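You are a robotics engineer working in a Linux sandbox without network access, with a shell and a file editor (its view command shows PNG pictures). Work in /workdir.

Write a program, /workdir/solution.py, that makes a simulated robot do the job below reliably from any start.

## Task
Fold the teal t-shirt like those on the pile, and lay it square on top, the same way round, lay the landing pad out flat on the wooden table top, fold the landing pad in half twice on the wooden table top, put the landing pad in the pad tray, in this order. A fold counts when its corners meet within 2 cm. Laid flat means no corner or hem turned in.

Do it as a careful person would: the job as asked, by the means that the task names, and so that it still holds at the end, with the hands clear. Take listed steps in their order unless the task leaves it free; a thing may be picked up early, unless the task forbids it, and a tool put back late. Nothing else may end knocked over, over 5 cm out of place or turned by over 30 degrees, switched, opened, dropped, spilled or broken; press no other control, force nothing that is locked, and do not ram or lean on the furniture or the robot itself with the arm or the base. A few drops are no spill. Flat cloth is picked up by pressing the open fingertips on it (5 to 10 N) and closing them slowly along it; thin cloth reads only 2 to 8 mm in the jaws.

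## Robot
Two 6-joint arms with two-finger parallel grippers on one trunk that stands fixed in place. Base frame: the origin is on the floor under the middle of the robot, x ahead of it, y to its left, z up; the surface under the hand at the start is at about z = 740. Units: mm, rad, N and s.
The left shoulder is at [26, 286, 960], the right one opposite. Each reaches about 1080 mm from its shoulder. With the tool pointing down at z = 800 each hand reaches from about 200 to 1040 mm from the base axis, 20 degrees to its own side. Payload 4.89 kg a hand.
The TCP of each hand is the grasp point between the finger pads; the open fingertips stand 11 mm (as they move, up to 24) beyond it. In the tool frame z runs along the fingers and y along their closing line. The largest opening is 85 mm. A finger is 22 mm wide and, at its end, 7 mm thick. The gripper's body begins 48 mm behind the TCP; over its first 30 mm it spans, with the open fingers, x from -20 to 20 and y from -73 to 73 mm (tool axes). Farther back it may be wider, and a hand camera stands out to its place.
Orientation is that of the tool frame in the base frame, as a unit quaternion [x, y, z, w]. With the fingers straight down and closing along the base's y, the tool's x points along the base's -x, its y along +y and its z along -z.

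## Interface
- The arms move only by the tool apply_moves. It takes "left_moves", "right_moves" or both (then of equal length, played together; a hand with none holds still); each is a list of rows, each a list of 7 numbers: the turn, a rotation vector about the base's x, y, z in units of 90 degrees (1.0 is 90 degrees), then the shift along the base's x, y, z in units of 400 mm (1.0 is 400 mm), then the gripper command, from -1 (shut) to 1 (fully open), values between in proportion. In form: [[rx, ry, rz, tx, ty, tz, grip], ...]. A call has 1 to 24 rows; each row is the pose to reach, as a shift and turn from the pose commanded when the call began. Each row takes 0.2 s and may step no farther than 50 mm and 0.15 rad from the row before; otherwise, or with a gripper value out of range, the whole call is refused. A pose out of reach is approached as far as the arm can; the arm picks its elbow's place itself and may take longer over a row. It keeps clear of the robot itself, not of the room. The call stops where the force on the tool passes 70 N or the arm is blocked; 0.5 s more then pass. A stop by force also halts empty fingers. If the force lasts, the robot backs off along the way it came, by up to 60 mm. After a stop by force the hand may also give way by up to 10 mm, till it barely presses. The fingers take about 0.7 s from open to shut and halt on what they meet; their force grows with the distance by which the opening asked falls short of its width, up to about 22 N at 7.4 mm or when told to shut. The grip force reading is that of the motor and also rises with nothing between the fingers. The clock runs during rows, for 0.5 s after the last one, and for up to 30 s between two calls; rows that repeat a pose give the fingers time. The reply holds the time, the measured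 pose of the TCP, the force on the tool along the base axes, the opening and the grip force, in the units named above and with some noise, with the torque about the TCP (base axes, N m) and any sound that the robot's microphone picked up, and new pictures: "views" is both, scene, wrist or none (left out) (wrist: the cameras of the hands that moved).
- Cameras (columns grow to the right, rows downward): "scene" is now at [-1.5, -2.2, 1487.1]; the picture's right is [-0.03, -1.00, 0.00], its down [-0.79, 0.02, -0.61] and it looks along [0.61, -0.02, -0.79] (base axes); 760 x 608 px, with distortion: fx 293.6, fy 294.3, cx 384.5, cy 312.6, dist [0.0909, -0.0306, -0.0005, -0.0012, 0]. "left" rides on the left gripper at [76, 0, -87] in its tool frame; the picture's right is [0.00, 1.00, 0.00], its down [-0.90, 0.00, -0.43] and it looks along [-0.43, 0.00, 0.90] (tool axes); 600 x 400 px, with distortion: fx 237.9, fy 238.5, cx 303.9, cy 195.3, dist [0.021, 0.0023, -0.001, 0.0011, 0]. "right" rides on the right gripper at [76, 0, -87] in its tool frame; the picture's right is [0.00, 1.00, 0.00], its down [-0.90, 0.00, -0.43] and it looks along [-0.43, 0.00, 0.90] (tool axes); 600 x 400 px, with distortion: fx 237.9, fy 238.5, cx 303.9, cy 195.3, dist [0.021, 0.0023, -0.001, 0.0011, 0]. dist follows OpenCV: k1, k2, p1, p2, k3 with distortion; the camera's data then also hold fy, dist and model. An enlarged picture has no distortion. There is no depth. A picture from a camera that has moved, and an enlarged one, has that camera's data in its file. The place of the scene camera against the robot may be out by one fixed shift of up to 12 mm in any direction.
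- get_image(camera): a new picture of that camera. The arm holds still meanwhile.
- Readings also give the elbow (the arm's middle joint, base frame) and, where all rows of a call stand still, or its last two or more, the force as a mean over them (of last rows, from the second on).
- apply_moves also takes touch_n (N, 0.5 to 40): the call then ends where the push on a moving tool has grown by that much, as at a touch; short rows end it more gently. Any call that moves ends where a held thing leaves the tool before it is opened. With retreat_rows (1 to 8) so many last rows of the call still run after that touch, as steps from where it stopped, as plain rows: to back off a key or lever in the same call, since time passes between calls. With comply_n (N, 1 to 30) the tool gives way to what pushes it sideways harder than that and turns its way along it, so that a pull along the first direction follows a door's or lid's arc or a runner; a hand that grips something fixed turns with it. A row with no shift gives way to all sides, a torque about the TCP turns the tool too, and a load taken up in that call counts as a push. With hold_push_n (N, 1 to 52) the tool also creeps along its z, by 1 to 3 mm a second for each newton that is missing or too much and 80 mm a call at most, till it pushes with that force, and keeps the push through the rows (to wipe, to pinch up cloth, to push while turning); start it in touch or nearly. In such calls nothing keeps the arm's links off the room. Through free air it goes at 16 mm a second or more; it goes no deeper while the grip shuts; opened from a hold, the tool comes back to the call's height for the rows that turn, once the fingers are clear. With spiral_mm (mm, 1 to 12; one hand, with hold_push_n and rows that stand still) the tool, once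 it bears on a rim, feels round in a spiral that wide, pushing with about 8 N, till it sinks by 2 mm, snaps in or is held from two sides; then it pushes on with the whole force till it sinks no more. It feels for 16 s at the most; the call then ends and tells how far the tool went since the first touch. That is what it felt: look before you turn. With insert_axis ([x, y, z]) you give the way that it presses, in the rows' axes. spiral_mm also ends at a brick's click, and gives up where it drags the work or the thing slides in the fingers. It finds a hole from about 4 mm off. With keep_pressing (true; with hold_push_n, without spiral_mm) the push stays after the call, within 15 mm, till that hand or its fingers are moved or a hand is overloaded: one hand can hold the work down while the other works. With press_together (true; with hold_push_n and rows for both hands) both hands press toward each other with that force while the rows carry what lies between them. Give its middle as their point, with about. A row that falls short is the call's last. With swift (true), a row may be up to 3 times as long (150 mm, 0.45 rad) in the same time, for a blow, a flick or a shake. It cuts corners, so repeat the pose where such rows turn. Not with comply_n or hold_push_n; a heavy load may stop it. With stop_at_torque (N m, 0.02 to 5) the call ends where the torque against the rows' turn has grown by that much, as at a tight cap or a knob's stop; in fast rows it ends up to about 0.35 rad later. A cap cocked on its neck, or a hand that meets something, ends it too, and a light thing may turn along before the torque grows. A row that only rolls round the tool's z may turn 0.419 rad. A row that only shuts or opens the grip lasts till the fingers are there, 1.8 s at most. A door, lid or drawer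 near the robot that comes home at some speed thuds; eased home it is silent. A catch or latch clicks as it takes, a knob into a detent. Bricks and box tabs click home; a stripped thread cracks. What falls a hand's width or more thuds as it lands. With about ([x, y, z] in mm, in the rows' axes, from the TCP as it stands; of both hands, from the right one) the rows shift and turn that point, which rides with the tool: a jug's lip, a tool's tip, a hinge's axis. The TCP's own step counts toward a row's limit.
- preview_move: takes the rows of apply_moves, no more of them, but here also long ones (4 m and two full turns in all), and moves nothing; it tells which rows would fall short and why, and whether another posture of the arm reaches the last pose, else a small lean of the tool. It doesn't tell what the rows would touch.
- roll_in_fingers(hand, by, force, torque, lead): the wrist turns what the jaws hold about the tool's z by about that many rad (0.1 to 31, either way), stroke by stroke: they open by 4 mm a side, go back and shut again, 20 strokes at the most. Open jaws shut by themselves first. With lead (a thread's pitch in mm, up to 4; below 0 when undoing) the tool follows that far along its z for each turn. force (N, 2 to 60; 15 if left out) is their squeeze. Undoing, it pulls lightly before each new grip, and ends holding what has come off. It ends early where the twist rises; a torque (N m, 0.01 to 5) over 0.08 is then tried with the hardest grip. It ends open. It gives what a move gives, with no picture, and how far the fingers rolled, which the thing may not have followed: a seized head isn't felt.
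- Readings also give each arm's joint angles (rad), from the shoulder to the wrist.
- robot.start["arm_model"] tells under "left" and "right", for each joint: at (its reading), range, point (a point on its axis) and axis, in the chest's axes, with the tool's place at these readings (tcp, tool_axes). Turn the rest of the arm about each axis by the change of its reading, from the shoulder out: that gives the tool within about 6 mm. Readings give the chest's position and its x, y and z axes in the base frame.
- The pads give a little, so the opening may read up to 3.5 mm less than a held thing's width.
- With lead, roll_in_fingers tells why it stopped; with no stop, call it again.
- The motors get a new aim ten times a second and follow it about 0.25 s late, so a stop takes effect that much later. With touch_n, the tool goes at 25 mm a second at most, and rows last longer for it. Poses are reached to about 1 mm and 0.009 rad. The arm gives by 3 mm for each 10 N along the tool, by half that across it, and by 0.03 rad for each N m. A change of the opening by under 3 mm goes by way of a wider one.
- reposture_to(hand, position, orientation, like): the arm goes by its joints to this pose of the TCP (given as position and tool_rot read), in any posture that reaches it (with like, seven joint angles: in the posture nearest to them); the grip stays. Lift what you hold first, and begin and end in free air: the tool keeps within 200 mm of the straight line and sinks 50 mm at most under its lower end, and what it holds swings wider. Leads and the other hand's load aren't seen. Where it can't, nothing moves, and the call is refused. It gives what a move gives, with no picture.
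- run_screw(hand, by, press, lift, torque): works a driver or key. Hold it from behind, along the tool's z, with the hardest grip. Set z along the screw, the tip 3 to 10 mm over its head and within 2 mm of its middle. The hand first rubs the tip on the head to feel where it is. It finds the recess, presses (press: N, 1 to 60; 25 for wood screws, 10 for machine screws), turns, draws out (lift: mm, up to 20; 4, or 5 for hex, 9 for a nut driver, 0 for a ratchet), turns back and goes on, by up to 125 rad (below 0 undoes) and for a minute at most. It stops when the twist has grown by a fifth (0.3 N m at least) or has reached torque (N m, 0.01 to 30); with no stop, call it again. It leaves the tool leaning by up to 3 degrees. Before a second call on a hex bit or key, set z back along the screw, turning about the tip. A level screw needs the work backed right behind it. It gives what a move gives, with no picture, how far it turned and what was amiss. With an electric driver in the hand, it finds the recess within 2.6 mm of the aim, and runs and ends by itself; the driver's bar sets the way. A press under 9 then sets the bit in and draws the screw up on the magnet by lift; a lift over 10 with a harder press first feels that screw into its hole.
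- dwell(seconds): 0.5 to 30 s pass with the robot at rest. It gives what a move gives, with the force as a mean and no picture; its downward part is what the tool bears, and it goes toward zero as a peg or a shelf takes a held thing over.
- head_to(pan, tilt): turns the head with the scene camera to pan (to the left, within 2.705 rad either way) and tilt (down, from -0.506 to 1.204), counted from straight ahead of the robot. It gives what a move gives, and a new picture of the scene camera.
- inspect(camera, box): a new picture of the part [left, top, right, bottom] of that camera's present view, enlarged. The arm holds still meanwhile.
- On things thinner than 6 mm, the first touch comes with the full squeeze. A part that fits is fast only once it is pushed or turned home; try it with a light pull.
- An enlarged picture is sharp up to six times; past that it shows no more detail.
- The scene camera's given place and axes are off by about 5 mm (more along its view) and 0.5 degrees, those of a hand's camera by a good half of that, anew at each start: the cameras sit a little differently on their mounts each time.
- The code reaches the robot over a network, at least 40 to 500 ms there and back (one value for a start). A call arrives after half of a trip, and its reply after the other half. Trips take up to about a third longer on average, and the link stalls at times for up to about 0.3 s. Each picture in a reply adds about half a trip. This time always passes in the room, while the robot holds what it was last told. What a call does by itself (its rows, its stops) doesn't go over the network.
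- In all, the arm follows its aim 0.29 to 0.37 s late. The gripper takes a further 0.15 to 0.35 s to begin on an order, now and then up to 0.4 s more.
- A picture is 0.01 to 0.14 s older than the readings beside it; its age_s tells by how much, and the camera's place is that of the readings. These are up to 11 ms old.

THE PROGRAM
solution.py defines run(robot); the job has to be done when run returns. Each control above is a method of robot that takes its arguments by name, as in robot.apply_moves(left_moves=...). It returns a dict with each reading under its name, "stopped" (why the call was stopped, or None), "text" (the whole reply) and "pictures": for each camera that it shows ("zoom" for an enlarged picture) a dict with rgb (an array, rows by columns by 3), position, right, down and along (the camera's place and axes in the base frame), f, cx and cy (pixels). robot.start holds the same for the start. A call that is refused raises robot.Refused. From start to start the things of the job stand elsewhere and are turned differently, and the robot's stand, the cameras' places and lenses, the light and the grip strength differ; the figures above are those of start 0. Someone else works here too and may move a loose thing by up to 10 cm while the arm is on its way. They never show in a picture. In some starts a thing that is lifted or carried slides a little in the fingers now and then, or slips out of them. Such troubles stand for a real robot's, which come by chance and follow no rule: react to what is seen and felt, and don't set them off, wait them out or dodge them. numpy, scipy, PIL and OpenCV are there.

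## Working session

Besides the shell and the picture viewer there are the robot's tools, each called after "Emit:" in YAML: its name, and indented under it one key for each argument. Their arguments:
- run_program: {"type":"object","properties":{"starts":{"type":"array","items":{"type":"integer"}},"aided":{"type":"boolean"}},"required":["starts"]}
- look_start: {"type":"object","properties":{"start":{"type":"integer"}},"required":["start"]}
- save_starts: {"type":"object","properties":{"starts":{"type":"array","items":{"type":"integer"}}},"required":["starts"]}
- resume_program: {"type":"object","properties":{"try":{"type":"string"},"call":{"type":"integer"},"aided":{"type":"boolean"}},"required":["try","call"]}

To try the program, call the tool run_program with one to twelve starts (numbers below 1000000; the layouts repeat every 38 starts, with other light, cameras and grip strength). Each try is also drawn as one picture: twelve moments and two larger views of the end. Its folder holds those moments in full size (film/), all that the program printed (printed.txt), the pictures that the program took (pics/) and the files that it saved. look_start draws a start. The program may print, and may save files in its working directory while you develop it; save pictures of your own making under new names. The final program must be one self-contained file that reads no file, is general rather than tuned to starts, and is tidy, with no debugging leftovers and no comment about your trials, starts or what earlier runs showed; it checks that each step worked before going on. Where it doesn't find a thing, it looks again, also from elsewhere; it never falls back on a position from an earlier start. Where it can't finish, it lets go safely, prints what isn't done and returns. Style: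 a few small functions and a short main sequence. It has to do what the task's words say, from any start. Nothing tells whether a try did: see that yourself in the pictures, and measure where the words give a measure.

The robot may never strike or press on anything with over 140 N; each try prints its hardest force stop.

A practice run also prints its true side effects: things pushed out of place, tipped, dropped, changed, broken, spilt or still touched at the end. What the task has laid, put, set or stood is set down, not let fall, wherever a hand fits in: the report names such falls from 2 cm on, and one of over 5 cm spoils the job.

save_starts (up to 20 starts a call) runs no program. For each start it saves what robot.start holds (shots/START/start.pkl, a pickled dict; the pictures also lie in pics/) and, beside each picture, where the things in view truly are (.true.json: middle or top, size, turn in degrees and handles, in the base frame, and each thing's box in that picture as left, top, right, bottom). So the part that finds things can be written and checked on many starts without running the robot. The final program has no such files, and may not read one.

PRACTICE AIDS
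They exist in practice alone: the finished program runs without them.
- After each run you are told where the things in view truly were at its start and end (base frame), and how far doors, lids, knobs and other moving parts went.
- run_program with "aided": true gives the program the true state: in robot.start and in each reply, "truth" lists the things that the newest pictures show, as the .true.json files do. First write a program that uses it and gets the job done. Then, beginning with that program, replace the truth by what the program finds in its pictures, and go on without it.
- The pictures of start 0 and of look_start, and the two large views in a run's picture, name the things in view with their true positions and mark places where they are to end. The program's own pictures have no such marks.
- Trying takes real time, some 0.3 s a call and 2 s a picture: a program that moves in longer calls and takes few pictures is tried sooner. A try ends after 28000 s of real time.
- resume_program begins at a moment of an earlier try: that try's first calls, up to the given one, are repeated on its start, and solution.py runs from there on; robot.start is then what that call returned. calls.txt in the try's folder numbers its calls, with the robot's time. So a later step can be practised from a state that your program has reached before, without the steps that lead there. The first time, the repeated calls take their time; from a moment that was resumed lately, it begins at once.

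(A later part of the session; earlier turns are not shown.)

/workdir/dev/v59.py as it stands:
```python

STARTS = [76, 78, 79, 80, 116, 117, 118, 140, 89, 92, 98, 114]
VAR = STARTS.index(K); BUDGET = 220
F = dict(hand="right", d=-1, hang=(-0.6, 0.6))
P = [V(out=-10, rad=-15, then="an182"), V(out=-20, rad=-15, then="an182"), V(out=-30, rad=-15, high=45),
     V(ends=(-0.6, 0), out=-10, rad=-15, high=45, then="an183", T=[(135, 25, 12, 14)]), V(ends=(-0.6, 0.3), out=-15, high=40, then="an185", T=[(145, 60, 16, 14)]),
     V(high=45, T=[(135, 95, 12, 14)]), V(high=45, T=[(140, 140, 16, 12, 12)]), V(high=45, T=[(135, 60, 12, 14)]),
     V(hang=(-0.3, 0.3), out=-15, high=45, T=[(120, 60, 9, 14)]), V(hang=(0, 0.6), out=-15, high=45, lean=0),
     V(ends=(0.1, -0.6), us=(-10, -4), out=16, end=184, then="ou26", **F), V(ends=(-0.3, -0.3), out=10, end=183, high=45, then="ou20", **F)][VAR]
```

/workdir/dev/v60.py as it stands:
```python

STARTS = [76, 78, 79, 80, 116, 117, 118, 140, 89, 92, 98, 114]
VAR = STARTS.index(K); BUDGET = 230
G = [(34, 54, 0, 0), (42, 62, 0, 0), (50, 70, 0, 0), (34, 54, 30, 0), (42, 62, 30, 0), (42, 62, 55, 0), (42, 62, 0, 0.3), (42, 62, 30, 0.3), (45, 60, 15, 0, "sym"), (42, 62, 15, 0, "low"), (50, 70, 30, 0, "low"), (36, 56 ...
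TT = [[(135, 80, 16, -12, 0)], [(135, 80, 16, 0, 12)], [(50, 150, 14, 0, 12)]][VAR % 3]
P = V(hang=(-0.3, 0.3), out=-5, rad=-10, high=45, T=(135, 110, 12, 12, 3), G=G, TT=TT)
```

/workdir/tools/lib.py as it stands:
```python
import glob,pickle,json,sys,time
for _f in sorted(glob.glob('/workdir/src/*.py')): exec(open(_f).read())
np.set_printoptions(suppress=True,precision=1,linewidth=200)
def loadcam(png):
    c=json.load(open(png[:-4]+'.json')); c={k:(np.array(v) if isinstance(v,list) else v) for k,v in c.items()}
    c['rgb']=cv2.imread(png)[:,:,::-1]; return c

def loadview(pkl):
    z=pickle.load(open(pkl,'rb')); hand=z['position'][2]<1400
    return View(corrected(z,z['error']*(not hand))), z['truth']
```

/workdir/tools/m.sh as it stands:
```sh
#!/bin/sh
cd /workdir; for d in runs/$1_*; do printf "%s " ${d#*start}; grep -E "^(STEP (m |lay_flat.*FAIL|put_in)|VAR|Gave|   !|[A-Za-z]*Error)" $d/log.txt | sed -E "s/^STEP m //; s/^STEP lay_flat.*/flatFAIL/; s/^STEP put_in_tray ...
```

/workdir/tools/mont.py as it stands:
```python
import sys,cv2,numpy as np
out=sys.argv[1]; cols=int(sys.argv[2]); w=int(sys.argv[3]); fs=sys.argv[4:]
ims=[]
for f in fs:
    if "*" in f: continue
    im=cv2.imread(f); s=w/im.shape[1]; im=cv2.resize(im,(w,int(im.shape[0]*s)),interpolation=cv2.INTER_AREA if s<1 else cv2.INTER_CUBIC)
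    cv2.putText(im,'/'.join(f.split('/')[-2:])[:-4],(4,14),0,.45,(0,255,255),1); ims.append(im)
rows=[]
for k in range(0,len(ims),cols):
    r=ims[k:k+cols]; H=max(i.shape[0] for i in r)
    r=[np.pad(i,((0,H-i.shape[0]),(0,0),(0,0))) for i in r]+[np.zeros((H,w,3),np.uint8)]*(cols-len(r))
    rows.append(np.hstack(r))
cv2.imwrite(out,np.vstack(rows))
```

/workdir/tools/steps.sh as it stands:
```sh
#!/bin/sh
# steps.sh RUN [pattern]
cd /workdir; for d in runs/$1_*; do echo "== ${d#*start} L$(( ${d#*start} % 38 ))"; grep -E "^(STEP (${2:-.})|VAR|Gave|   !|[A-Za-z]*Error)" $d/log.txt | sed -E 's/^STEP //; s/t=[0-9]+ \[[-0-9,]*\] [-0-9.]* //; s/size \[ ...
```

View /tmp/m.png

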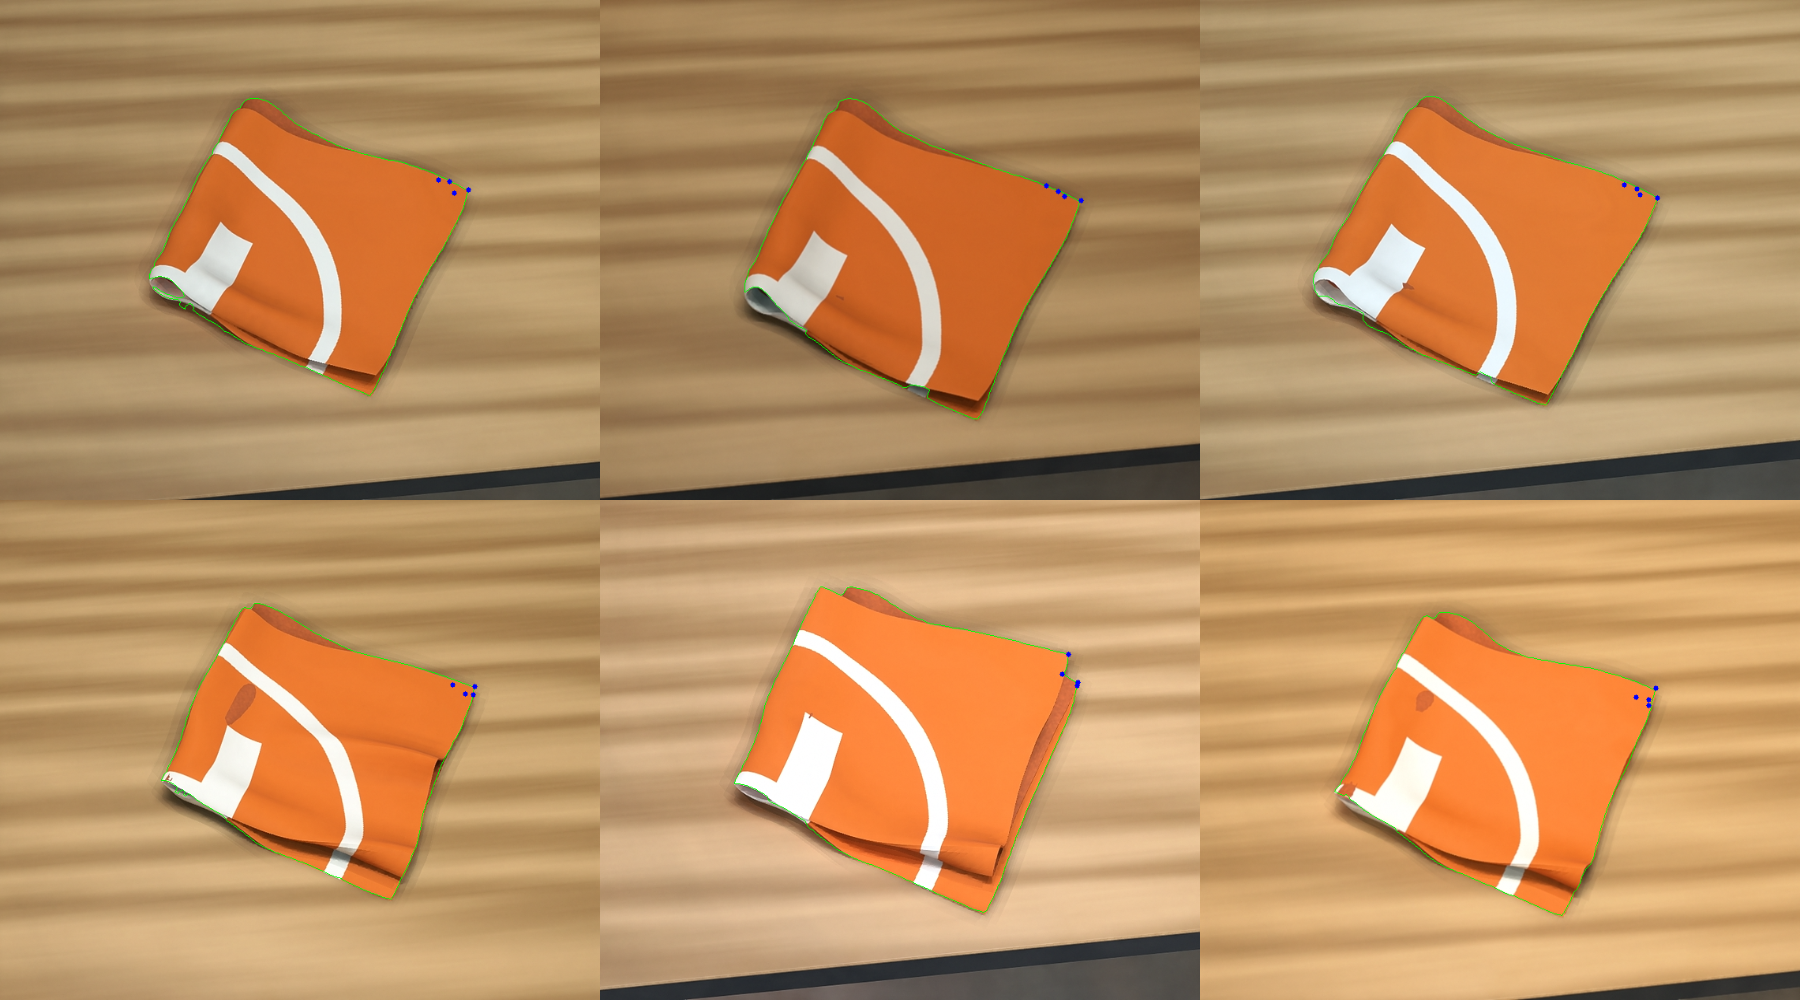

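```bash
cd /workdir && for k in 114 116 117 118 98 140 78 79 80 89 92; do echo "== $k"; awk '/STEP m roll/{f=1} f{print} /STEP m tr/{if(f)exit}' runs/061_start$k/log.txt | cut -c1-150 | grep -v "^STEP" | tail -4;  grep -B3 "STEP m roll" runs/061_start$k/log.txt | grep TRUE | tail -1 | cut -c1-130; done; python3 - <<'E'
import pickle,glob
for k in (114,116,117,118,98,140,78,79,80,89,92):
    z=pickle.load(open(glob.glob(f'/workdir/runs/061_start{k}/*_table.pkl')[0],'rb')); print(k,z['truth']['wooden table top']['top'])
E
```

```text
== 114
       #55 t=134 w=318 l [561,580,1064] F[0,0,0] o0.2 g34 r [560,-680,1064] F[0,-1,0] o0.0 g35
       #58 t=140 w=326 l [552,-40,815] F[0,-1,0] o0.2 g34 r [560,-680,1064] F[0,-1,1] o0.0 g36
       #59 t=144 w=332 l [564,-17,825] F[1,0,1] o0.2 g33 r [560,-680,1064] F[1,1,0] o0.0 g35
    TRUE land [[[553,-207,741],[564,-185,741],[551,-195,741],[561,-193,742]],None,771,0.27]
    TRUE land [[[538,-224,741],[554,-199,741],[541,-208,741],[550,-206,743]],None,778,0.28]
== 116
       #55 t=135 w=314 l [564,583,1063] F[0,0,1] o0.1 g19 r [561,-679,1064] F[1,0,0] o0.1 g18
       #58 t=142 w=321 l [518,-73,815] F[0,1,0] o0.1 g18 r [561,-679,1064] F[1,1,1] o0.1 g18
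       #59 t=145 w=327 l [532,-50,824] F[0,-1,-1] o0.1 g19 r [561,-679,1064] F[0,0,0] o0.1 g18
    TRUE land [[[517,-237,741],[530,-214,741],[522,-223,741],[527,-221,743]],None,774,0.27]
    TRUE land [[[507,-253,741],[521,-229,741],[513,-237,741],[517,-235,742]],None,780,0.28]
== 117
       #56 t=121 w=311 l [561,579,1065] F[0,0,0] o0.0 g36 r [560,-679,1064] F[0,0,0] o0.0 g35
       #59 t=126 w=318 l [520,-68,815] F[0,0,1] o0.0 g35 r [560,-679,1064] F[0,0,-1] o0.0 g34
       #60 t=130 w=324 l [530,-51,826] F[0,0,0] o0.0 g35 r [560,-679,1064] F[0,0,-1] o0.0 g34
    TRUE land [[[514,-240,744],[531,-218,741],[520,-229,742],[523,-225,744]],None,775,0.27]
    TRUE land [[[508,-253,741],[526,-229,741],[514,-239,742],[518,-235,744]],None,784,0.27]
== 118
       #57 t=119 w=297 l [560,580,1064] F[1,0,0] o0.1 g18 r [559,-680,1065] F[0,0,0] o0.0 g17
       #60 t=124 w=303 l [522,-40,814] F[0,-1,0] o0.1 g16 r [560,-680,1064] F[0,0,0] o0.0 g17
       #61 t=127 w=309 l [532,-19,826] F[0,0,0] o0.1 g17 r [560,-680,1064] F[0,0,0] o0.0 g17
    TRUE land [[[518,-209,743],[532,-187,741],[524,-195,741],[523,-195,743]],None,774,0.27]
    TRUE land [[[506,-225,741],[524,-199,741],[516,-207,741],[515,-206,743]],None,779,0.28]
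== 98
       #65 t=132 w=313 l [562,581,1062] F[1,1,0] o0.1 g28 r [560,-679,1064] F[1,0,0] o0.0 g29
       #68 t=136 w=319 l [582,-38,817] F[0,0,0] o0.1 g28 r [560,-680,1064] F[0,0,1] o0.0 g29
       #69 t=140 w=326 l [592,-18,824] F[-1,0,0] o0.1 g28 r [560,-680,1064] F[1,0,0] o0.0 g29
    TRUE land [[[575,-207,742],[590,-185,741],[580,-195,741],[584,-193,743]],None,772,0.27]
    TRUE land [[[566,-224,741],[584,-198,741],[573,-208,741],[577,-206,742]],None,779,0.28]
== 140
       #57 t=122 w=303 l [561,582,1067] F[0,0,0] o0.0 g19 r [560,-680,1063] F[0,0,0] o0.2 g20
       #60 t=127 w=310 l [583,-40,811] F[0,0,1] o0.0 g19 r [560,-680,1063] F[0,0,0] o0.2 g19
       #61 t=131 w=316 l [598,-14,825] F[0,0,-1] o0.0 g20 r [560,-680,1063] F[0,0,1] o0.2 g19
    TRUE land [[[589,-213,746],[586,-195,741],[578,-203,742],[573,-211,743]],None,767,0.28]
    TRUE land [[[566,-228,741],[586,-195,741],[577,-203,741],[573,-211,741]],None,779,0.28]
== 78
       #57 t=142 w=320 l [562,579,1064] F[0,0,1] o0.2 g24 r [559,-680,1064] F[-1,1,0] o0.0 g24
       #60 t=149 w=327 l [553,-99,815] F[0,0,0] o0.2 g24 r [560,-680,1064] F[0,0,0] o0.0 g24
       #61 t=153 w=333 l [565,-75,825] F[0,0,1] o0.2 g24 r [560,-680,1064] F[0,0,0] o0.0 g24
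    TRUE land [[[550,-273,746],[557,-258,741],[547,-265,742],[545,-271,743]],None,764,0.27]
    TRUE land [[[535,-287,741],[557,-258,741],[547,-265,741],[545,-271,742]],None,779,0.28]
== 79
       #56 t=134 w=317 l [560,580,1062] F[0,1,0] o0.0 g28 r [559,-682,1063] F[-1,0,0] o0.1 g29
       #59 t=139 w=323 l [521,-70,815] F[0,0,0] o0.0 g29 r [559,-682,1064] F[0,0,0] o0.1 g29
       #60 t=143 w=331 l [536,-42,826] F[0,0,0] o0.0 g29 r [559,-682,1064] F[1,0,0] o0.1 g29
    TRUE land [[[526,-244,745],[525,-226,741],[514,-236,742],[516,-240,743]],None,768,0.27]
    TRUE land [[[506,-256,741],[525,-226,741],[514,-236,741],[516,-240,742]],None,784,0.28]
== 80
       #56 t=127 w=312 l [561,581,1066] F[0,1,0] o0.0 g24 r [560,-680,1064] F[0,0,1] o0.0 g25
       #59 t=132 w=321 l [521,-39,812] F[0,0,0] o0.0 g24 r [560,-680,1064] F[-1,0,0] o0.0 g25
       #60 t=136 w=328 l [531,-18,825] F[0,0,0] o0.0 g24 r [560,-680,1064] F[1,0,0] o0.0 g25
    TRUE land [[[538,-205,746],[525,-199,741],[513,-207,743],[516,-208,743]],None,766,0.29]
    TRUE land [[[507,-224,741],[525,-199,741],[513,-207,742],[516,-208,743]],None,780,0.28]
== 89
       #83 t=170 w=378 l [559,580,1064] F[0,0,0] o0.2 g19 r [560,-680,1064] F[1,0,-1] o0.1 g19
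       #86 t=176 w=384 l [580,-38,814] F[0,0,0] o0.2 g19 r [559,-680,1064] F[0,1,0] o0.1 g19
       #87 t=179 w=389 l [595,-21,827] F[-1,-1,0] o0.2 g19 r [559,-680,1064] F[0,0,0] o0.1 g19
    TRUE land [[[575,-216,744],[586,-195,741],[578,-204,741],[578,-205,742]],None,773,0.27]
    TRUE land [[[567,-225,741],[585,-196,741],[577,-205,741],[577,-207,742]],None,780,0.28]
== 92
       #64 t=136 w=307 l [560,580,1064] F[0,0,0] o0.1 g29 r [560,-680,1064] F[0,0,0] o0.0 g30
       #67 t=141 w=313 l [553,-41,814] F[0,-1,1] o0.1 g30 r [559,-680,1064] F[0,-1,0] o0.0 g30
       #68 t=145 w=320 l [565,-17,825] F[0,0,0] o0.1 g30 r [559,-680,1064] F[1,0,-1] o0.0 g30
    TRUE land [[[557,-213,743],[552,-197,741],[543,-205,741],[548,-206,742]],None,765,0.28]
    TRUE land [[[538,-225,741],[552,-197,741],[543,-205,741],[548,-206,742]],None,779,0.28]
114 [705.0, -300.0, 740.0]
116 [605.0, -150.0, 740.0]
117 [705.0, -150.0, 740.0]
118 [705.0, -300.0, 740.0]
98 [755.0, -250.0, 740.0]
140 [755.0, -150.0, 740.0]
78 [605.0, -150.0, 740.0]
79 [705.0, -150.0, 740.0]
80 [705.0, -300.0, 740.0]
89 [755.0, -150.0, 740.0]
92 [705.0, -200.0, 740.0]
```

```bash
cd /workdir && tools/m.sh 059 | cut -c1-420; tools/m.sh 060 | cut -c1-330; grep -n "T *=" dev/v59.py dev/v60.py | cut -c1-250
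```

```text
114 {ends:(-0.3,-0.3),out:10,end:183,high:45,then:ou20,hand:right,d:-1,hang:(-0.6,0.6)};pairs [-9,-14] [-2,-8] #48;roll (-9,-13 -2,-5 -5,-4) 16;ou20 (-9,-13 -8,-5 -13,-3) 16;
116 {ends:(-0.6,0.3),out:-15,high:40,then:an185,T:[(145,60,16,14)]};pairs [-9,-4] [-18,-5] #48;roll (-13,0 25,-14 -4,-11) 40;an185 (-13,0 14,-4 -18,3) 32;down (-13,0 14,-4 -17,3) 31;+ (-13,0 14,-4 -8,-2) 27;+ (-13,0 14,-4 -4,-3) 27;off (-13,0 14,-4 -4,-3) 27;TRAY (-18,-1 13,-2 36,-16) max 60 FAIL the pad is not inside the tray;Gave up the pad is not inside the tray;
117 {high:45,T:[(135,95,12,14)]};pairs [-12,0] [-17,-6] #49;roll (-13,2 -12,-2 -30,-3) 30;down (-13,2 -12,-1 -31,-2) 31;+ (-13,2 -12,-1 -26,-3) 26;+ (-13,2 -12,-1 -15,-8) 17;off (-13,2 -12,-1 -14,-9) 17;TRAY (-11,8 -12,5 -11,-20) max 28 FAIL a pinch missed the cloth;Gave up a pinch missed the cloth;
118 {high:45,T:[(140,140,16,12,12)]};pairs [-9,1] [-15,-4] #49;roll (-9,3 -2,0 -25,1) 25;down (-9,3 -1,0 -24,0) 24;+ (-9,3 -1,0 -23,1) 23;+ (-10,2 -1,0 -19,1) 19;off (-9,3 -1,0 -19,1) 19;TRAY (-6,4 -4,2 -12,-6) max 14 ok;
140 {high:45,T:[(135,60,12,14)]};pairs [-13,3] [-23,-9] #49;roll (-15,4 -13,0 -32,1) 32;down (-15,4 -13,0 -32,1) 32;+ (-15,4 -12,-1 -25,-1) 25;+ (-15,4 -13,0 -15,-7) 17;off (-15,4 -13,0 -15,-8) 17;TRAY (-18,7 -18,4 -5,-15) max 26 ok;
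76 {out:-10,rad:-15,then:an182};pairs [-9,3] [-19,-5] #49;roll (-11,4 -2,0 -28,-1) 28;an182 (-11,4 -7,4 -33,6) 34;TRAY (-13,6 -1,10 -10,2) max 15 ok;
78 {out:-20,rad:-15,then:an182};pairs [-10,0] [-17,-4] #50;roll (-14,4 11,-1 -13,0) 26;an182 (-14,4 8,3 -18,5) 25;TRAY (-17,4 7,3 -15,4) max 25 ok;
79 {out:-30,rad:-15,high:45};pairs [-10,1] [-18,-5] #49;roll (-11,1 68,3 3,-1) 79;TRAY (-14,3 58,4 22,-6) max 72 ok;
80 {ends:(-0.6,0),out:-10,rad:-15,high:45,then:an183,T:[(135,25,12,14)]};pairs [-7,-2] [-16,-4] #49;roll (-9,1 14,-6 -7,-4) 24;an183 (-9,1 5,1 -19,6) 25;down (-9,1 5,1 -19,6) 25;+ (-9,1 5,1 -14,4) 20;+ (-9,1 5,1 -6,-1) 15;off (-9,1 5,1 -7,-2) 15;TRAY (-14,3 5,3 -6,-1) max 19 ok;
89 {hang:(-0.3,0.3),out:-15,high:45,T:[(120,60,9,14)]};pairs [-2,0] [-17,1] #49;roll (-6,4 7,-2 -15,-4) 22;down (-5,4 7,-2 -15,-2) 21;+ (-5,3 7,-2 -11,-4) 18;+ (-4,3 7,-2 -11,-4) 17;off (-6,4 7,-2 -11,-4) 18;TRAY (-9,7 7,1 6,0) max 18 ok;
92 {hang:(0,0.6),out:-15,high:45,lean:0};   ! call 27 stopped in row 7 (left hand):the force on the tool passed its limit at 70 N (the readings are from after the stop); the commanded pose is;pairs [-5,-10] [-13,-4] #57;roll (-7,-8 13,-10 -7,-15) 21;TRAY (2,-11 16,2 17,-10) max 21 FAIL a pinch missed the cloth;Gave up a pinch missed the cloth;
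98 {ends:(0.1,-0.6),us:(-10,-4),out:16,end:184,then:ou26,hand:right,d:-1,hang:(-0.6,0.6)};pairs [-8,-9] [-7,-8] #56;roll (-9,-8 -43,35 -32,6) 55;ou26 (-9,-8 -48,36 -39,9) 60;
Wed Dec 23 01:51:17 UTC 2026
114 (36,56,55,0,low);pairs [-8,-1] [-14,-3] #48;roll (-13,3 -3,-3 -23,-4) 23;tread (-13,3 -2,-1 -17,0) 17;turn-0.8 o4.6 (-14,1 -3,-2 -18,-2) 18;o4.2 (-13,-1 -2,-1 -17,-4) 18;TRAY (-2,6 8,2 -2,3) 12 z10;(50,150,14,0,12) (-2,6 8,2 -2,3) 12 z10;
116 (42,62,30,0);pairs [-12,0] [-15,-4] #47;roll (-13,2 7,-5 -15,-5) 22;tread (-13,2 7,-5 -13,-3) 21;turn-0.7 o3.6 (-14,1 6,-4 -11,-2) 21;o3.2 (-14,-3 8,-1 -2,-3) 22 z7;TRAY (-15,5 11,-2 9,1) 27 z11;(135,80,16,0,12) (-15,5 11,-2 9,1) 27 z11;
117 (42,62,55,0);pairs [-11,0] [-15,-2] #48;roll (-13,0 6,-6 -19,-3) 25;tread (-13,1 7,-4 -10,-1) 21;turn0.6 o3.3 (-13,0 7,-2 -10,-1) 21;o3.3 (-5,12 2,-6 -5,5) 19;TRAY (-14,6 4,0 1,-5) 19 z10;(50,150,14,0,12) (-14,6 4,0 1,-3) 19 z10;
118 (42,62,0,0.3);pairs [-6,-7] [-14,-4] #48;roll (-10,-2 18,-11 -7,-7) 30;tread (-10,-2 19,-11 -3,-6) 30;turn-0.6 o6.7 (-10,-3 19,-10 7,-11) 30;o3.4 (-10,-3 21,-6 14,-8) 31;TRAY (-9,-1 25,-11 22,-19) 36 z10;(135,80,16,-12,0) (-9,-1 25,-11 22,-19) 36 z10;
140 (42,62,30,0.3);pairs [-6,-4] [-14,-2] #48;roll (-11,2 15,-8 -18,-5) 33;tread (-11,1 15,-7 -10,-4) 28;turn0.5 o7.0 (-12,0 15,-6 -4,-6) 28;o3.3 (-7,9 9,-13 -3,-14) 28 z7;TRAY (-11,5 19,-8 18,-22) 40 z10;(135,80,16,0,12) (-11,5 19,-8 18,-22) 40 z10;
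76 (34,54,0,0);flatFAIL;   ! call 45 stopped in row 1 (right hand):the force on the tool passed its limit at 70 N (the readings are from after the stop); the commanded pose i;pairs [-4,-5] [-14,3] #75;roll (-10,2 5,-11 -22,-11) 27;tread (-10,2 5,-11 -19,-11) 24;turn-0.9 o2.6 (-10,2 6,-12 -18,-12) 24;o2.6 (-9,-6 12,-4 -4,-21) 23;
78 (42,62,0,0);pairs [-8,2] [-14,-3] #50;roll (-10,4 -8,2 -30,2) 30;tread (-9,4 -7,2 -22,3) 23;turn-0.7 o3.7 (-11,5 -9,3 -24,1) 24;o3.7 (-14,0 -10,0 -21,-5) 23;TRAY (-13,7 -2,1 -4,-8) 19 z11;(135,80,16,0,12) (-13,7 -2,1 -4,-8) 19 z11;
79 (50,70,0,0);pairs [-4,-2] [-15,-4] #48;roll (-9,3 -3,-3 -23,-2) 23;tread (-9,3 -1,0 -17,3) 17;turn0.6 o3.7 (-11,2 -2,0 -9,-1) 11;o3.7 (-9,6 3,-3 -5,-2) 15;TRAY (5,0 23,-3 19,-7) 24 z10;(50,150,14,0,12) (5,1 22,-2 13,-2) 22 z10;
80 (34,54,30,0);pairs [-10,1] [-16,-4] #49;roll (-12,4 -3,-1 -26,2) 26;tread (-12,4 -3,1 -19,5) 20;turn-0.6 o3.3 (-13,1 -3,1 -15,2) 16;o3.3 (-13,1 0,4 -11,5) 13;TRAY (-15,6 5,5 2,0) 20 z10;(135,80,16,-12,0) (-15,6 5,5 2,0) 20 z10;
89 (45,60,15,0,sym);pairs [-8,-2] [-13,-4] #50;roll (-11,2 3,-3 -26,0) 29;tread (-11,1 5,-2 -15,1) 20;turn0.3 o7.6 (-11,1 4,-1 -4,0) 16 z7;o4.3 (-10,6 6,-3 1,-2) 18 z7;TRAY (-14,5 11,-1 12,-9) 29 z10;(50,150,14,0,12) (-14,5 11,-1 12,-8) 29 z10;
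92 (42,62,15,0,low);   ! call 27 stopped in row 7 (left hand):the force on the tool passed its limit at 70 N (the readings are from after the stop); the commanded pose is;pairs [-9,-3] [-13,1] #58;roll (-13,1 3,-9 -23,-7) 25;tread (-13,1 4,-8 -15,-6) 20;turn-0.8 o9.6 (-14,0 3,-7 -16,-6) 20;o7.7 (-13,-6 4,0 8,-5) 22 z7;TRAY (0,5 
98 (50,70,30,0,low);pairs [-10,-3] [-16,-3] #57;roll (-14,0 2,-7 -24,-5) 25;tread (-14,0 2,-7 -14,-3) 18;turn-0.4 o12.1 (-15,-1 2,-6 -15,-7) 18;o11.1 (-14,-1 2,-4 -3,-6) 17;TRAY (-5,7 4,0 7,3) 21 z24;(135,80,16,0,12) (-5,7 4,0 7,3) 21 z24;
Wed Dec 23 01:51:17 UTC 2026
dev/v59.py:3:VAR = STARTS.index(K); BUDGET = 220
dev/v59.py:6:     V(ends=(-0.6, 0), out=-10, rad=-15, high=45, then="an183", T=[(135, 25, 12, 14)]), V(ends=(-0.6, 0.3), out=-15, high=40, then="an185", T=[(145, 60, 16, 14)]),
dev/v59.py:7:     V(high=45, T=[(135, 95, 12, 14)]), V(high=45, T=[(140, 140, 16, 12, 12)]), V(high=45, T=[(135, 60, 12, 14)]),
dev/v59.py:8:     V(hang=(-0.3, 0.3), out=-15, high=45, T=[(120, 60, 9, 14)]), V(hang=(0, 0.6), out=-15, high=45, lean=0),
dev/v60.py:3:VAR = STARTS.index(K); BUDGET = 230
dev/v60.py:5:TT = [[(135, 80, 16, -12, 0)], [(135, 80, 16, 0, 12)], [(50, 150, 14, 0, 12)]][VAR % 3]
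dev/v60.py:6:P = V(hang=(-0.3, 0.3), out=-5, rad=-10, high=45, T=(135, 110, 12, 12, 3), G=G, TT=TT)
```

```bash
cd /workdir; cat tools/plan.py; python3 tools/plan.py | cut -c1-200
```

```text
exec(open('/workdir/tools/lib.py').read())
L=pickle.load(open('/workdir/my/layouts.pkl','rb'))
class FA:
    def __init__(s): s.p={}; s.bad=0; s.low=999
    def at(s,h): return s.p[h]
    def tension(s): return 3
    def go(s,*steps,pace=0):
        for st in steps:
            if len(st)==2 and s.p:
                for t in (.25,.5,.75,1):
                    e=eased({h:s.p[h]+(st[h]-s.p[h])*t for h in HANDS})
                    if arm_gap(e)<14: s.bad+=1
                    s.low=min([s.low]+[arm_shape(h,e[h])[0] for h in e])
            s.p=dict(st)
        s.back=min(arm_shape(h,moved(p,-rotation(p).apply(40*UP)))[0] for h,p in s.p.items())
    def let_go(s,*a): pass
class B(Bench):
    def __init__(s): s.arms=FA(); s.seen={}
    def take(s,thing,left,right,height=0,turns=ALONG,**k):
        s.arms.p=abreast(*between(left,right),0,0,turns=turns); s.arms.bad=0 if feasible(s.arms.p) else 100; s.arms.low=999
for k,th in L.items():
    t0=time.time(); b=B(); T=np.array(th['wooden table top']['top'][:2]); t=th['pad tray']
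    tray=Frame(t.get('top',t.get('centre'))[:2],np.radians(t['yaw']),(290,290)); pile=Frame(T+(-160,-405),0,(204,175))
    C=np.array(th['landing pad']['own_corners'])[:,:2]
    b.table=Frame(T,0,(730,1580)).rim(); b.seen={'tray':tray.rim(),'pile':Frame(pile.centre,0,(229,189)).rim(),'pad':evenly(C)}
    out=[]
    def rep(f): out.append('%s %.2f s%d/%d%s'%((f.centre-T).astype(int),f.angle,b.arms.low,b.arms.back,' BAD%d'%b.arms.bad if b.arms.bad else '')); return f
    try:
        b.take('t-shirt',T+(-314,79),T+(84,79),4,(-QUARTER,-QUARTER)); f=rep(b.lay('t-shirt',Frame(T+(-80,-40),.87,(175,432)),SIDES_UNDER))
        s=f.turned(-1); b.take('t-shirt',s.at(0,68),s.at(0,-68)); f=rep(b.lay('t-shirt',Frame(pile.at(0,340),0,pile.size),HEM_UNDER)); out.append(str(pile.local(f.centre).astype(int)))
        b.pinched=[]; b.take('pad',np.array([650,100.]),np.array([650,-176.]),turns=ACROSS)
        f=rep(b.lay('pad',Frame((560,-30),0,(400,400)),SPREAD)); b.take('pad',f.at(0,173),f.at(0,-173),turns=(QUARTER,QUARTER))
        f=rep(b.lay("pad", Frame((560, 0), -0.5, (PAD_SIDE / 2, PAD_SIDE)), DOUBLED, lambda frame: [swing(frame, 175, turn) for turn in (1, 2, 3)]))
    except Failed as e: out.append(str(e))
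    print(k,T.astype(int),' | '.join(out))
0 [ 705 -300] [-80 -40] 0.87 s597/615 | [-70 -65] 0.00 s218/194 | [ 90 340] | [-115  210] 0.00 s453/610 | [-145  300] -0.50 s313/286
1 [ 555 -250] [-80 -40] 0.87 s449/465 | [  50 -125] 0.15 s214/198 | [210 280] | [  5 220] 0.00 s456/600 | [  5 220] -0.50 s291/289
2 [ 605 -150] [-80 -40] 0.87 s439/447 | [-10  -5] 0.00 s218/189 | [150 400] | [-45  30] -0.15 s419/546 | [-105  120] -0.50 s258/243
3 [ 705 -150] [-80 -40] 0.87 s493/536 | [-100  -35] 0.00 s214/184 | [ 60 370] | [-115    0] 0.00 s436/596 | [-145   90] -0.50 s265/262
4 [ 705 -300] [-80 -40] 0.87 s597/615 | [-70 -65] 0.00 s218/194 | [ 90 340] | [-115   60] 0.00 s423/585 | [-145  270] -0.50 s291/289
5 [ 655 -250] [-80 -40] 0.87 s540/544 | [-40 -65] 0.15 s213/191 | [120 340] | [-95 130] 0.00 s424/573 | [-125  160] -0.50 s221/218
6 [ 655 -100] [-80 -40] 0.87 s424/470 | [-100   -5] 0.00 s212/184 | [ 60 400] | [-95  70] 0.00 s456/600 | [-95 100] -0.50 s313/286
7 [ 655 -200] [-80 -40] 0.87 s509/516 | [-40  -5] 0.00 s216/186 | [120 400] | [-95 170] 0.00 s456/600 | [-95 200] -0.50 s313/286
8 [ 605 -250] [-80 -40] 0.87 s496/504 | [  20 -125] 0.00 s209/185 | [180 280] | [-45 220] 0.00 s456/600 | [-45 250] -0.50 s313/286
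9 [ 655 -200] [-80 -40] 0.87 s509/516 | [-40  -5] 0.00 s216/186 | [120 400] | [-95 170] 0.00 s456/600 | [-95 200] -0.50 s313/286
10 [ 705 -100] [-80 -40] 0.87 s453/516 | [-130  -35] 0.00 s211/181 | [ 30 370] | [-115   40] 0.00 s463/619 | [-145  100] -0.50 s313/286
11 [ 705 -250] [-80 -40] 0.87 s577/586 | [-70 -65] 0.00 s215/188 | [ 90 340] | [-115  190] 0.00 s463/619 | [-145  250] -0.50 s313/286
12 [ 755 -200] [-80 -40] 0.87 s553/604 | [-130  -65] 0.00 s210/181 | [ 30 340] | [-135  170] 0.00 s495/657 | [-165  200] -0.50 s334/315
13 [ 755 -150] [-80 -40] 0.87 s523/582 | [-130  -65] 0.00 s223/194 | [ 30 340] | [-135  120] 0.00 s495/657 | [-165  150] -0.50 s334/315
14 [ 655 -100] [-80 -40] 0.87 s424/470 | [-100   -5] 0.00 s212/184 | [ 60 400] | [-95  70] 0.00 s456/600 | [-95 100] -0.50 s313/286
15 [ 605 -200] [-80 -40] 0.87 s469/474 | [-10  25] 0.00 s208/179 | [150 430] | [-45  50] -0.15 s410/540 | [-105  170] -0.50 s258/243
16 [ 705 -200] [-80 -40] 0.87 s534/559 | [-70 -65] 0.00 s221/192 | [ 90 340] | [-115  170] 0.00 s475/628 | [-145  200] -0.50 s313/286
17 [ 705 -250] [-80 -40] 0.87 s577/586 | [-70 -65] 0.00 s215/188 | [ 90 340] | [-115  220] 0.00 s475/628 | [-145  250] -0.50 s313/286
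18 [ 655 -200] [-80 -40] 0.87 s509/516 | [-40  -5] 0.00 s216/186 | [120 400] | [-95  80] -0.15 s419/546 | [-155  140] -0.50 s230/232
19 [ 655 -200] [-80 -40] 0.87 s509/516 | [-40  -5] 0.00 s216/186 | [120 400] | [-95 170] 0.00 s456/600 | [-95 200] -0.50 s313/286
20 [ 755 -150] [-80 -40] 0.87 s523/582 | [-130  -65] 0.00 s223/194 | [ 30 340] | [-135   30] 0.00 s465/632 | [-165  150] -0.50 s334/315
21 [ 605 -150] [-80 -40] 0.87 s439/447 | [-10  -5] 0.00 s218/189 | [150 400] | [-45 120] 0.00 s456/600 | [-45 150] -0.50 s313/286
22 [ 755 -250] [-80 -40] 0.87 s584/628 | [-100  -65] 0.00 s237/211 | [ 60 340] | [-135  190] 0.00 s484/647 | [-165  250] -0.50 s334/315
23 [ 605 -250] [-80 -40] 0.87 s496/504 | [  20 -125] 0.00 s209/185 | [180 280] | [-45 220] 0.00 s456/600 | [-75 250] -0.50 s284/256
24 [ 655 -200] [-80 -40] 0.87 s509/516 | [-40  -5] 0.00 s216/186 | [120 400] | [-95 170] 0.00 s456/600 | [-95 200] -0.50 s313/286
25 [ 655 -150] [-80 -40] 0.87 s466/491 | [-70  -5] 0.00 s209/179 | [ 90 400] | [-125   90] 0.00 s426/562 | [-95 150] -0.50 s313/286
26 [ 755 -150] [-80 -40] 0.87 s523/582 | [-130  -65] 0.00 s223/194 | [ 30 340] | [-135  120] 0.00 s495/657 | [-165  150] -0.50 s334/315
27 [ 655 -150] [-80 -40] 0.87 s466/491 | [-70  -5] 0.00 s209/179 | [ 90 400] | [-95 120] 0.00 s456/600 | [-95 150] -0.50 s313/286
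28 [ 705 -200] [-80 -40] 0.87 s534/559 | [-70 -65] 0.00 s221/192 | [ 90 340] | [-115   80] 0.00 s444/603 | [-145  140] -0.50 s265/262
29 [ 605 -200] [-80 -40] 0.87 s469/474 | [-10  25] 0.00 s208/179 | [150 430] | [-45 110] 0.00 s433/581 | [-75 140] -0.50 s247/246
30 [ 655 -300] [-80 -40] 0.87 s549/575 | [-40 -65] 0.15 s222/204 | [120 340] | [-35  60] -0.15 s432/592 | [-155  270] -0.50 s258/243
31 [ 655 -200] [-80 -40] 0.87 s509/516 | [-40  -5] 0.00 s216/186 | [120 400] | [-95 170] 0.00 s456/600 | [-95 200] -0.50 s313/286
32 [ 755 -150] [-80 -40] 0.87 s523/582 | [-130  -65] 0.00 s223/194 | [ 30 340] | [-135  120] 0.00 s495/657 | [-165  150] -0.50 s334/315
33 [ 705 -100] [-80 -40] 0.87 s453/516 | [-130  -35] 0.00 s211/181 | [ 30 370] | [-115   70] 0.00 s475/628 | [-145  100] -0.50 s313/286
34 [ 705 -150] [-80 -40] 0.87 s493/536 | [-100  -35] 0.00 s214/184 | [ 60 370] | [-115  120] 0.00 s475/628 | [-145  150] -0.50 s313/286
35 [ 705 -150] [-80 -40] 0.87 s493/536 | [-100  -35] 0.00 s214/184 | [ 60 370] | [-115  120] 0.00 s475/628 | [-145  150] -0.50 s313/286
36 [ 755 -250] [-80 -40] 0.87 s584/628 | [-100  -65] 0.00 s237/211 | [ 60 340] | [-135  160] 0.00 s474/639 | [-165  220] -0.50 s309/306
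37 [ 755 -300] [-80 -40] 0.87 s616/656 | [-100  -35] 0.00 s238/212 | [ 60 370] | [-135  120] 0.00 s452/621 | [-165  270] -0.50 s309/306
```

```bash
cd /workdir && tools/steps.sh 056 'fold_sides|fold_across|stack' | cut -c1-190; cat tools/ed.py
```

```text
== 722 L0
VAR hem 0 grip/pluck 0
fold_sides size [428,167] corners [[-210,19],[-202,-4],[129,62],[129,-53]] neck [215,-1] top 27 open 0.48
fold_across size [230,196] corners [[80,46],[74,-48],[40,9],[35,-63]] neck [105,-1] top 39 open 0.27
stack size [217,193] corners [[93,62],[73,-44],[41,20],[34,-69]] neck [105,-14] top 83 open 0.28 pile [-5,-15]
== 723 L1
VAR hem 1 grip/pluck 1
fold_sides size [431,174] corners [[-216,16],[-209,-14],[126,65],[125,-45]] neck [214,1] top 30 open 0.50
fold_across size [222,190] corners [[95,32],[74,-33],[48,-4],[41,-59]] neck [104,13] top 36 open 0.27
stack size [213,178] corners [[99,27],[78,-40],[47,-5],[41,-58]] neck [106,3] top 81 open 0.26 pile [4,-12]
   ! call 106 stopped in row 7 (right hand): the force on the tool passed its limit at 70 N
Gave up, as the pad does not lie flat. Not done: lay out and fold the landing pad, put it in the tray.
== 724 L2
VAR hem 2 grip/pluck 2
fold_sides size [426,169] corners [[-209,13],[-207,-7],[125,69],[119,-58]] neck [216,8] top 25 open 0.50
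fold_across size [219,190] corners [[90,38],[91,-29],[57,38],[48,-59]] neck [111,8] top 33 open 0.28
stack size [211,188] corners [[86,58],[84,-27],[52,38],[43,-56]] neck [105,11] top 80 open 0.27 pile [-2,4]
== 725 L3
VAR hem 0 grip/pluck 3
fold_sides size [426,167] corners [[-210,13],[-201,-5],[126,68],[128,-45]] neck [214,0] top 30 open 0.48
fold_across size [223,191] corners [[96,43],[85,-42],[50,11],[31,-60]] neck [114,1] top 38 open 0.27
stack size [218,279] corners [[-29,171],[50,127],[49,12],[58,-89]] neck [114,-9] top 84 open 0.36 pile [15,-49]
== 726 L4
VAR hem 1 grip/pluck 0
fold_sides size [430,171] corners [[-212,16],[-208,-13],[124,68],[126,-44]] neck [216,-1] top 27 open 0.49
fold_across size [224,183] corners [[82,35],[73,-38],[53,-16],[35,-56]] neck [111,-2] top 36 open 0.27
stack size [213,288] corners [[-20,170],[48,127],[41,4],[49,-101]] neck [108,-30] top 82 open 0.35 pile [7,-58]
== 727 L5
VAR hem 2 grip/pluck 1
fold_sides size [427,167] corners [[-209,10],[-207,-12],[119,72],[125,-46]] neck [214,1] top 27 open 0.48
fold_across size [224,205] corners [[103,70],[72,-52],[44,11],[39,-71]] neck [107,-11] top 43 open 0.28
stack size [209,196] corners [[106,82],[77,-44],[43,16],[38,-70]] neck [106,-15] top 83 open 0.28 pile [-1,-10]
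== 728 L6
VAR hem 0 grip/pluck 2
fold_sides size [432,174] corners [[-211,16],[-205,-11],[131,70],[129,-45]] neck [221,0] top 28 open 0.50
fold_across size [225,188] corners [[87,18],[73,-43],[52,-3],[69,-54]] neck [118,-6] top 34 open 0.29
stack size [206,179] corners [[82,53],[47,-25],[48,7],[62,-46]] neck [107,-8] top 93 open 0.26 pile [3,-5]
   ! call 96 stopped in row 7 (left hand): the force on the tool passed its limit at 70 N
   ! call 171 stopped in row 16 (left hand): the held thing left the tool
== 729 L7
VAR hem 1 grip/pluck 3
fold_sides size [427,164] corners [[-210,16],[-200,-5],[125,68],[130,-35]] neck [218,3] top 32 open 0.48
fold_across size [219,181] corners [[92,28],[72,-41],[56,-10],[37,-55]] neck [113,11] top 40 open 0.27
stack size [212,186] corners [[91,37],[73,-33],[50,-2],[33,-51]] neck [109,5] top 83 open 0.26 pile [-7,-15]
== 730 L8
VAR hem 2 grip/pluck 0
fold_sides size [428,167] corners [[-213,16],[-208,-9],[122,64],[127,-44]] neck [214,1] top 27 open 0.48
fold_across size [221,188] corners [[94,49],[66,-37],[63,7],[39,-66]] neck [107,-4] top 41 open 0.27
stack size [204,185] corners [[93,58],[64,-27],[54,16],[34,-65]] neck [100,-8] top 81 open 0.27 pile [-4,-11]
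== 732 L10
VAR hem 1 grip/pluck 2
fold_sides size [428,163] corners [[-210,11],[-211,-13],[123,72],[131,-59]] neck [216,3] top 26 open 0.49
fold_across size [216,192] corners [[99,58],[71,-40],[35,-13],[52,-71]] neck [108,-12] top 37 open 0.28
stack size [209,192] corners [[103,63],[79,-44],[38,-13],[55,-68]] neck [108,-12] top 84 open 0.28 pile [-1,-5]
   ! call 97 stopped in row 7 (left hand): the force on the tool passed its limit at 70 N
== 734 L12
VAR hem 2 grip/pluck 3
fold_sides size [428,168] corners [[-209,12],[-208,-11],[121,62],[127,-44]] neck [214,1] top 29 open 0.48
fold_across size [227,190] corners [[83,36],[64,-38],[46,1],[45,-67]] neck [110,-11] top 44 open 0.27
stack size [202,328] corners [[-14,190],[30,118],[54,-14],[85,26]] neck [99,-40] top 83 open 0.33 pile [-2,-87]
== 759 L37
VAR hem 0 grip/pluck 1
fold_sides size [431,171] corners [[-211,17],[-204,-8],[132,62],[126,-40]] neck [217,5] top 28 open 0.49
fold_across size [225,244] corners [[70,89],[73,-61],[70,-10],[100,54]] neck [114,-35] top 46 open 0.33
stack size [219,241] corners [[76,114],[38,-11],[62,-11],[99,88]] neck [100,-46] top 89 open 0.32 pile [0,-13]
def sub(f,*pairs):
    s=open(f).read()
    for a,b in pairs:
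        assert s.count(a)==1,(f,a,s.count(a)); s=s.replace(a,b)
    open(f,'w').write(s)
```

```bash
cd /workdir && python3 tools/mont.py /tmp/m.png 3 600 runs/061_start76/*lay_flat.png runs/061_start89/*lay_flat.png runs/061_start80/*lay_flat.png; grep -E "STEP|hold|TRUE land" runs/061_start76/log.txt | head -22 | cut -c1-170; echo; grep -A16 "BEGIN hang_out" runs/061_start89/log.txt | grep -v TRUE | head -20 | cut -c1-170
```

```text
    TRUE land [[[302,285,731],[355,-93,741],[729,-44,744],[675,334,741]],None,748,1]
   hold #7 t=16 w=50 l [558,579,1063] F[0,0,0] o0.1 g21 r [603,-301,766] F[1,0,7] o4.3 g6
    TRUE land [[[302,285,731],[355,-93,741],[730,-44,741],[675,334,741]],None,743,1]
   hold #19 t=36 w=122 l [665,265,766] F[0,2,10] o3.7 g8 r [703,8,766] F[-1,1,10] o3.2 g8
    TRUE land [[[310,288,739],[360,-92,741],[725,-4,741],[680,293,741]],None,759,0.96]
    TRUE land [[[319,289,741],[371,-91,741],[722,5,778],[671,278,766]],None,812,0.93]
    TRUE land [[[321,288,741],[374,-92,741],[725,-2,783],[651,283,770]],None,817,0.92]
    TRUE land [[[322,288,741],[373,-92,741],[723,-5,784],[652,272,765]],None,817,0.92]
    TRUE land [[[357,169,878],[355,-209,885],[429,-168,1186],[391,118,1166]],None,1220,0.24]
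    TRUE land [[[308,142,880],[312,-237,880],[359,-202,1184],[330,86,1168]],None,1218,0.19]
    TRUE land [[[316,144,741],[349,-235,741],[648,-203,813],[621,95,796]],None,846,0.81]
    TRUE land [[[369,144,741],[369,-239,741],[733,-208,741],[706,105,741]],None,769,0.96]
    TRUE land [[[369,144,741],[369,-239,741],[732,-211,741],[707,109,741]],None,760,0.97]
   hold #29 t=62 w=177 l [739,103,761] F[-1,-1,5] o54.0 g1 r [742,-223,761] F[-1,2,5] o54.9 g2
    TRUE land [[[384,142,741],[380,-237,741],[756,-246,741],[743,130,741]],None,757,1]
STEP hang_out t=64 [0,0] 0.00 size [0,0] sides [359,379,375,375] diag [537,515] turn -0.0 top 17 open 1.00 ok
STEP lay_flat t=68 [574,-61] -0.02 size [381,374] sides [359,379,375,375] diag [537,515] turn -0.0 top 17 open 1.00 FAIL the pad does not lie flat
   hold #44 t=80 w=205 l [400,74,766] F[0,1,3] o2.9 g4 r [400,-177,766] F[2,0,2] o2.7 g10
    TRUE land [[[381,80,759],[381,-195,741],[749,-245,741],[743,131,741]],None,759,0.93]
    TRUE land [[[379,92,806],[379,-182,781],[740,-245,741],[734,129,741]],None,817,0.89]
    TRUE land [[[377,98,803],[381,-188,782],[740,-245,741],[733,129,741]],None,818,0.9]
    TRUE land [[[376,103,802],[380,-194,781],[740,-244,741],[732,128,741]],None,817,0.9]

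BEGIN hang_out #13
       #16 t=29 w=98 l [680,431,833] F[0,0,0] o47.9 g0 r [723,129,833] F[0,0,0] o48.3 g0
       #18 t=31 w=101 l [678,427,763] F[0,1,1] o47.9 g0 r [714,131,763] F[0,0,1] o48.3 g0
   hold #19 t=35 w=108 l [681,407,766] F[-3,2,11] o3.6 g5 r [712,152,766] F[2,-1,8] o3.3 g5
       #20 t=36 w=111 l [681,407,766] F[0,2,5] o3.0 g4 r [712,152,766] F[2,0,7] o3.3 g4
       #21 t=38 w=115 l [681,410,821] F[0,0,-1] o2.8 g4 r [712,152,820] F[0,0,0] o2.6 g5
       #22 t=40 w=118 l [681,415,824] F[0,0,-1] o2.8 g4 r [717,147,824] F[0,1,-1] o2.6 g4
       #23 t=42 w=122 l [682,418,824] F[1,-9,0] o3.7 g6 r [716,142,824] F[0,8,-1] o3.9 g6
       #24 t=47 w=134 l [452,165,1223] F[0,-5,-1] o3.3 g4 r [460,-111,1224] F[0,5,0] o3.2 g5
       #25 t=49 w=139 l [400,107,1224] F[0,-3,0] o2.7 g4 r [400,-167,1226] F[0,3,0] o3.2 g5
       #26 t=55 w=151 l [692,107,854] F[1,-3,0] o2.7 g4 r [691,-166,851] F[0,3,0] o3.2 g5
--
BEGIN hang_out #38
       #41 t=74 w=184 l [458,126,828] F[0,1,0] o48.5 g0 r [460,-173,833] F[0,0,0] o48.1 g0
       #43 t=76 w=186 l [457,126,763] F[0,1,2] o48.5 g0 r [458,-173,763] F[0,0,3] o48.1 g0
   hold #44 t=80 w=192 l [458,105,765] F[1,3,7] o2.9 g10 r [458,-152,766] F[1,-2,5] o3.6 g3
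       #45 t=81 w=196 l [458,105,765] F[-2,1,8] o2.9 g10 r [458,-152,766] F[1,-1,2] o3.0 g3
       #46 t=83 w=200 l [458,106,821] F[1,0,0] o2.9 g10 r [458,-152,821] F[0,0,0] o3.0 g3
       #47 t=84 w=203 l [457,111,824] F[0,0,0] o2.9 g10 r [458,-158,823] F[0,0,0] o3.0 g3
       #48 t=86 w=206 l [457,114,824] F[0,-6,0] o2.9 g10 r [458,-162,825] F[0,7,0] o4.0 g4
```

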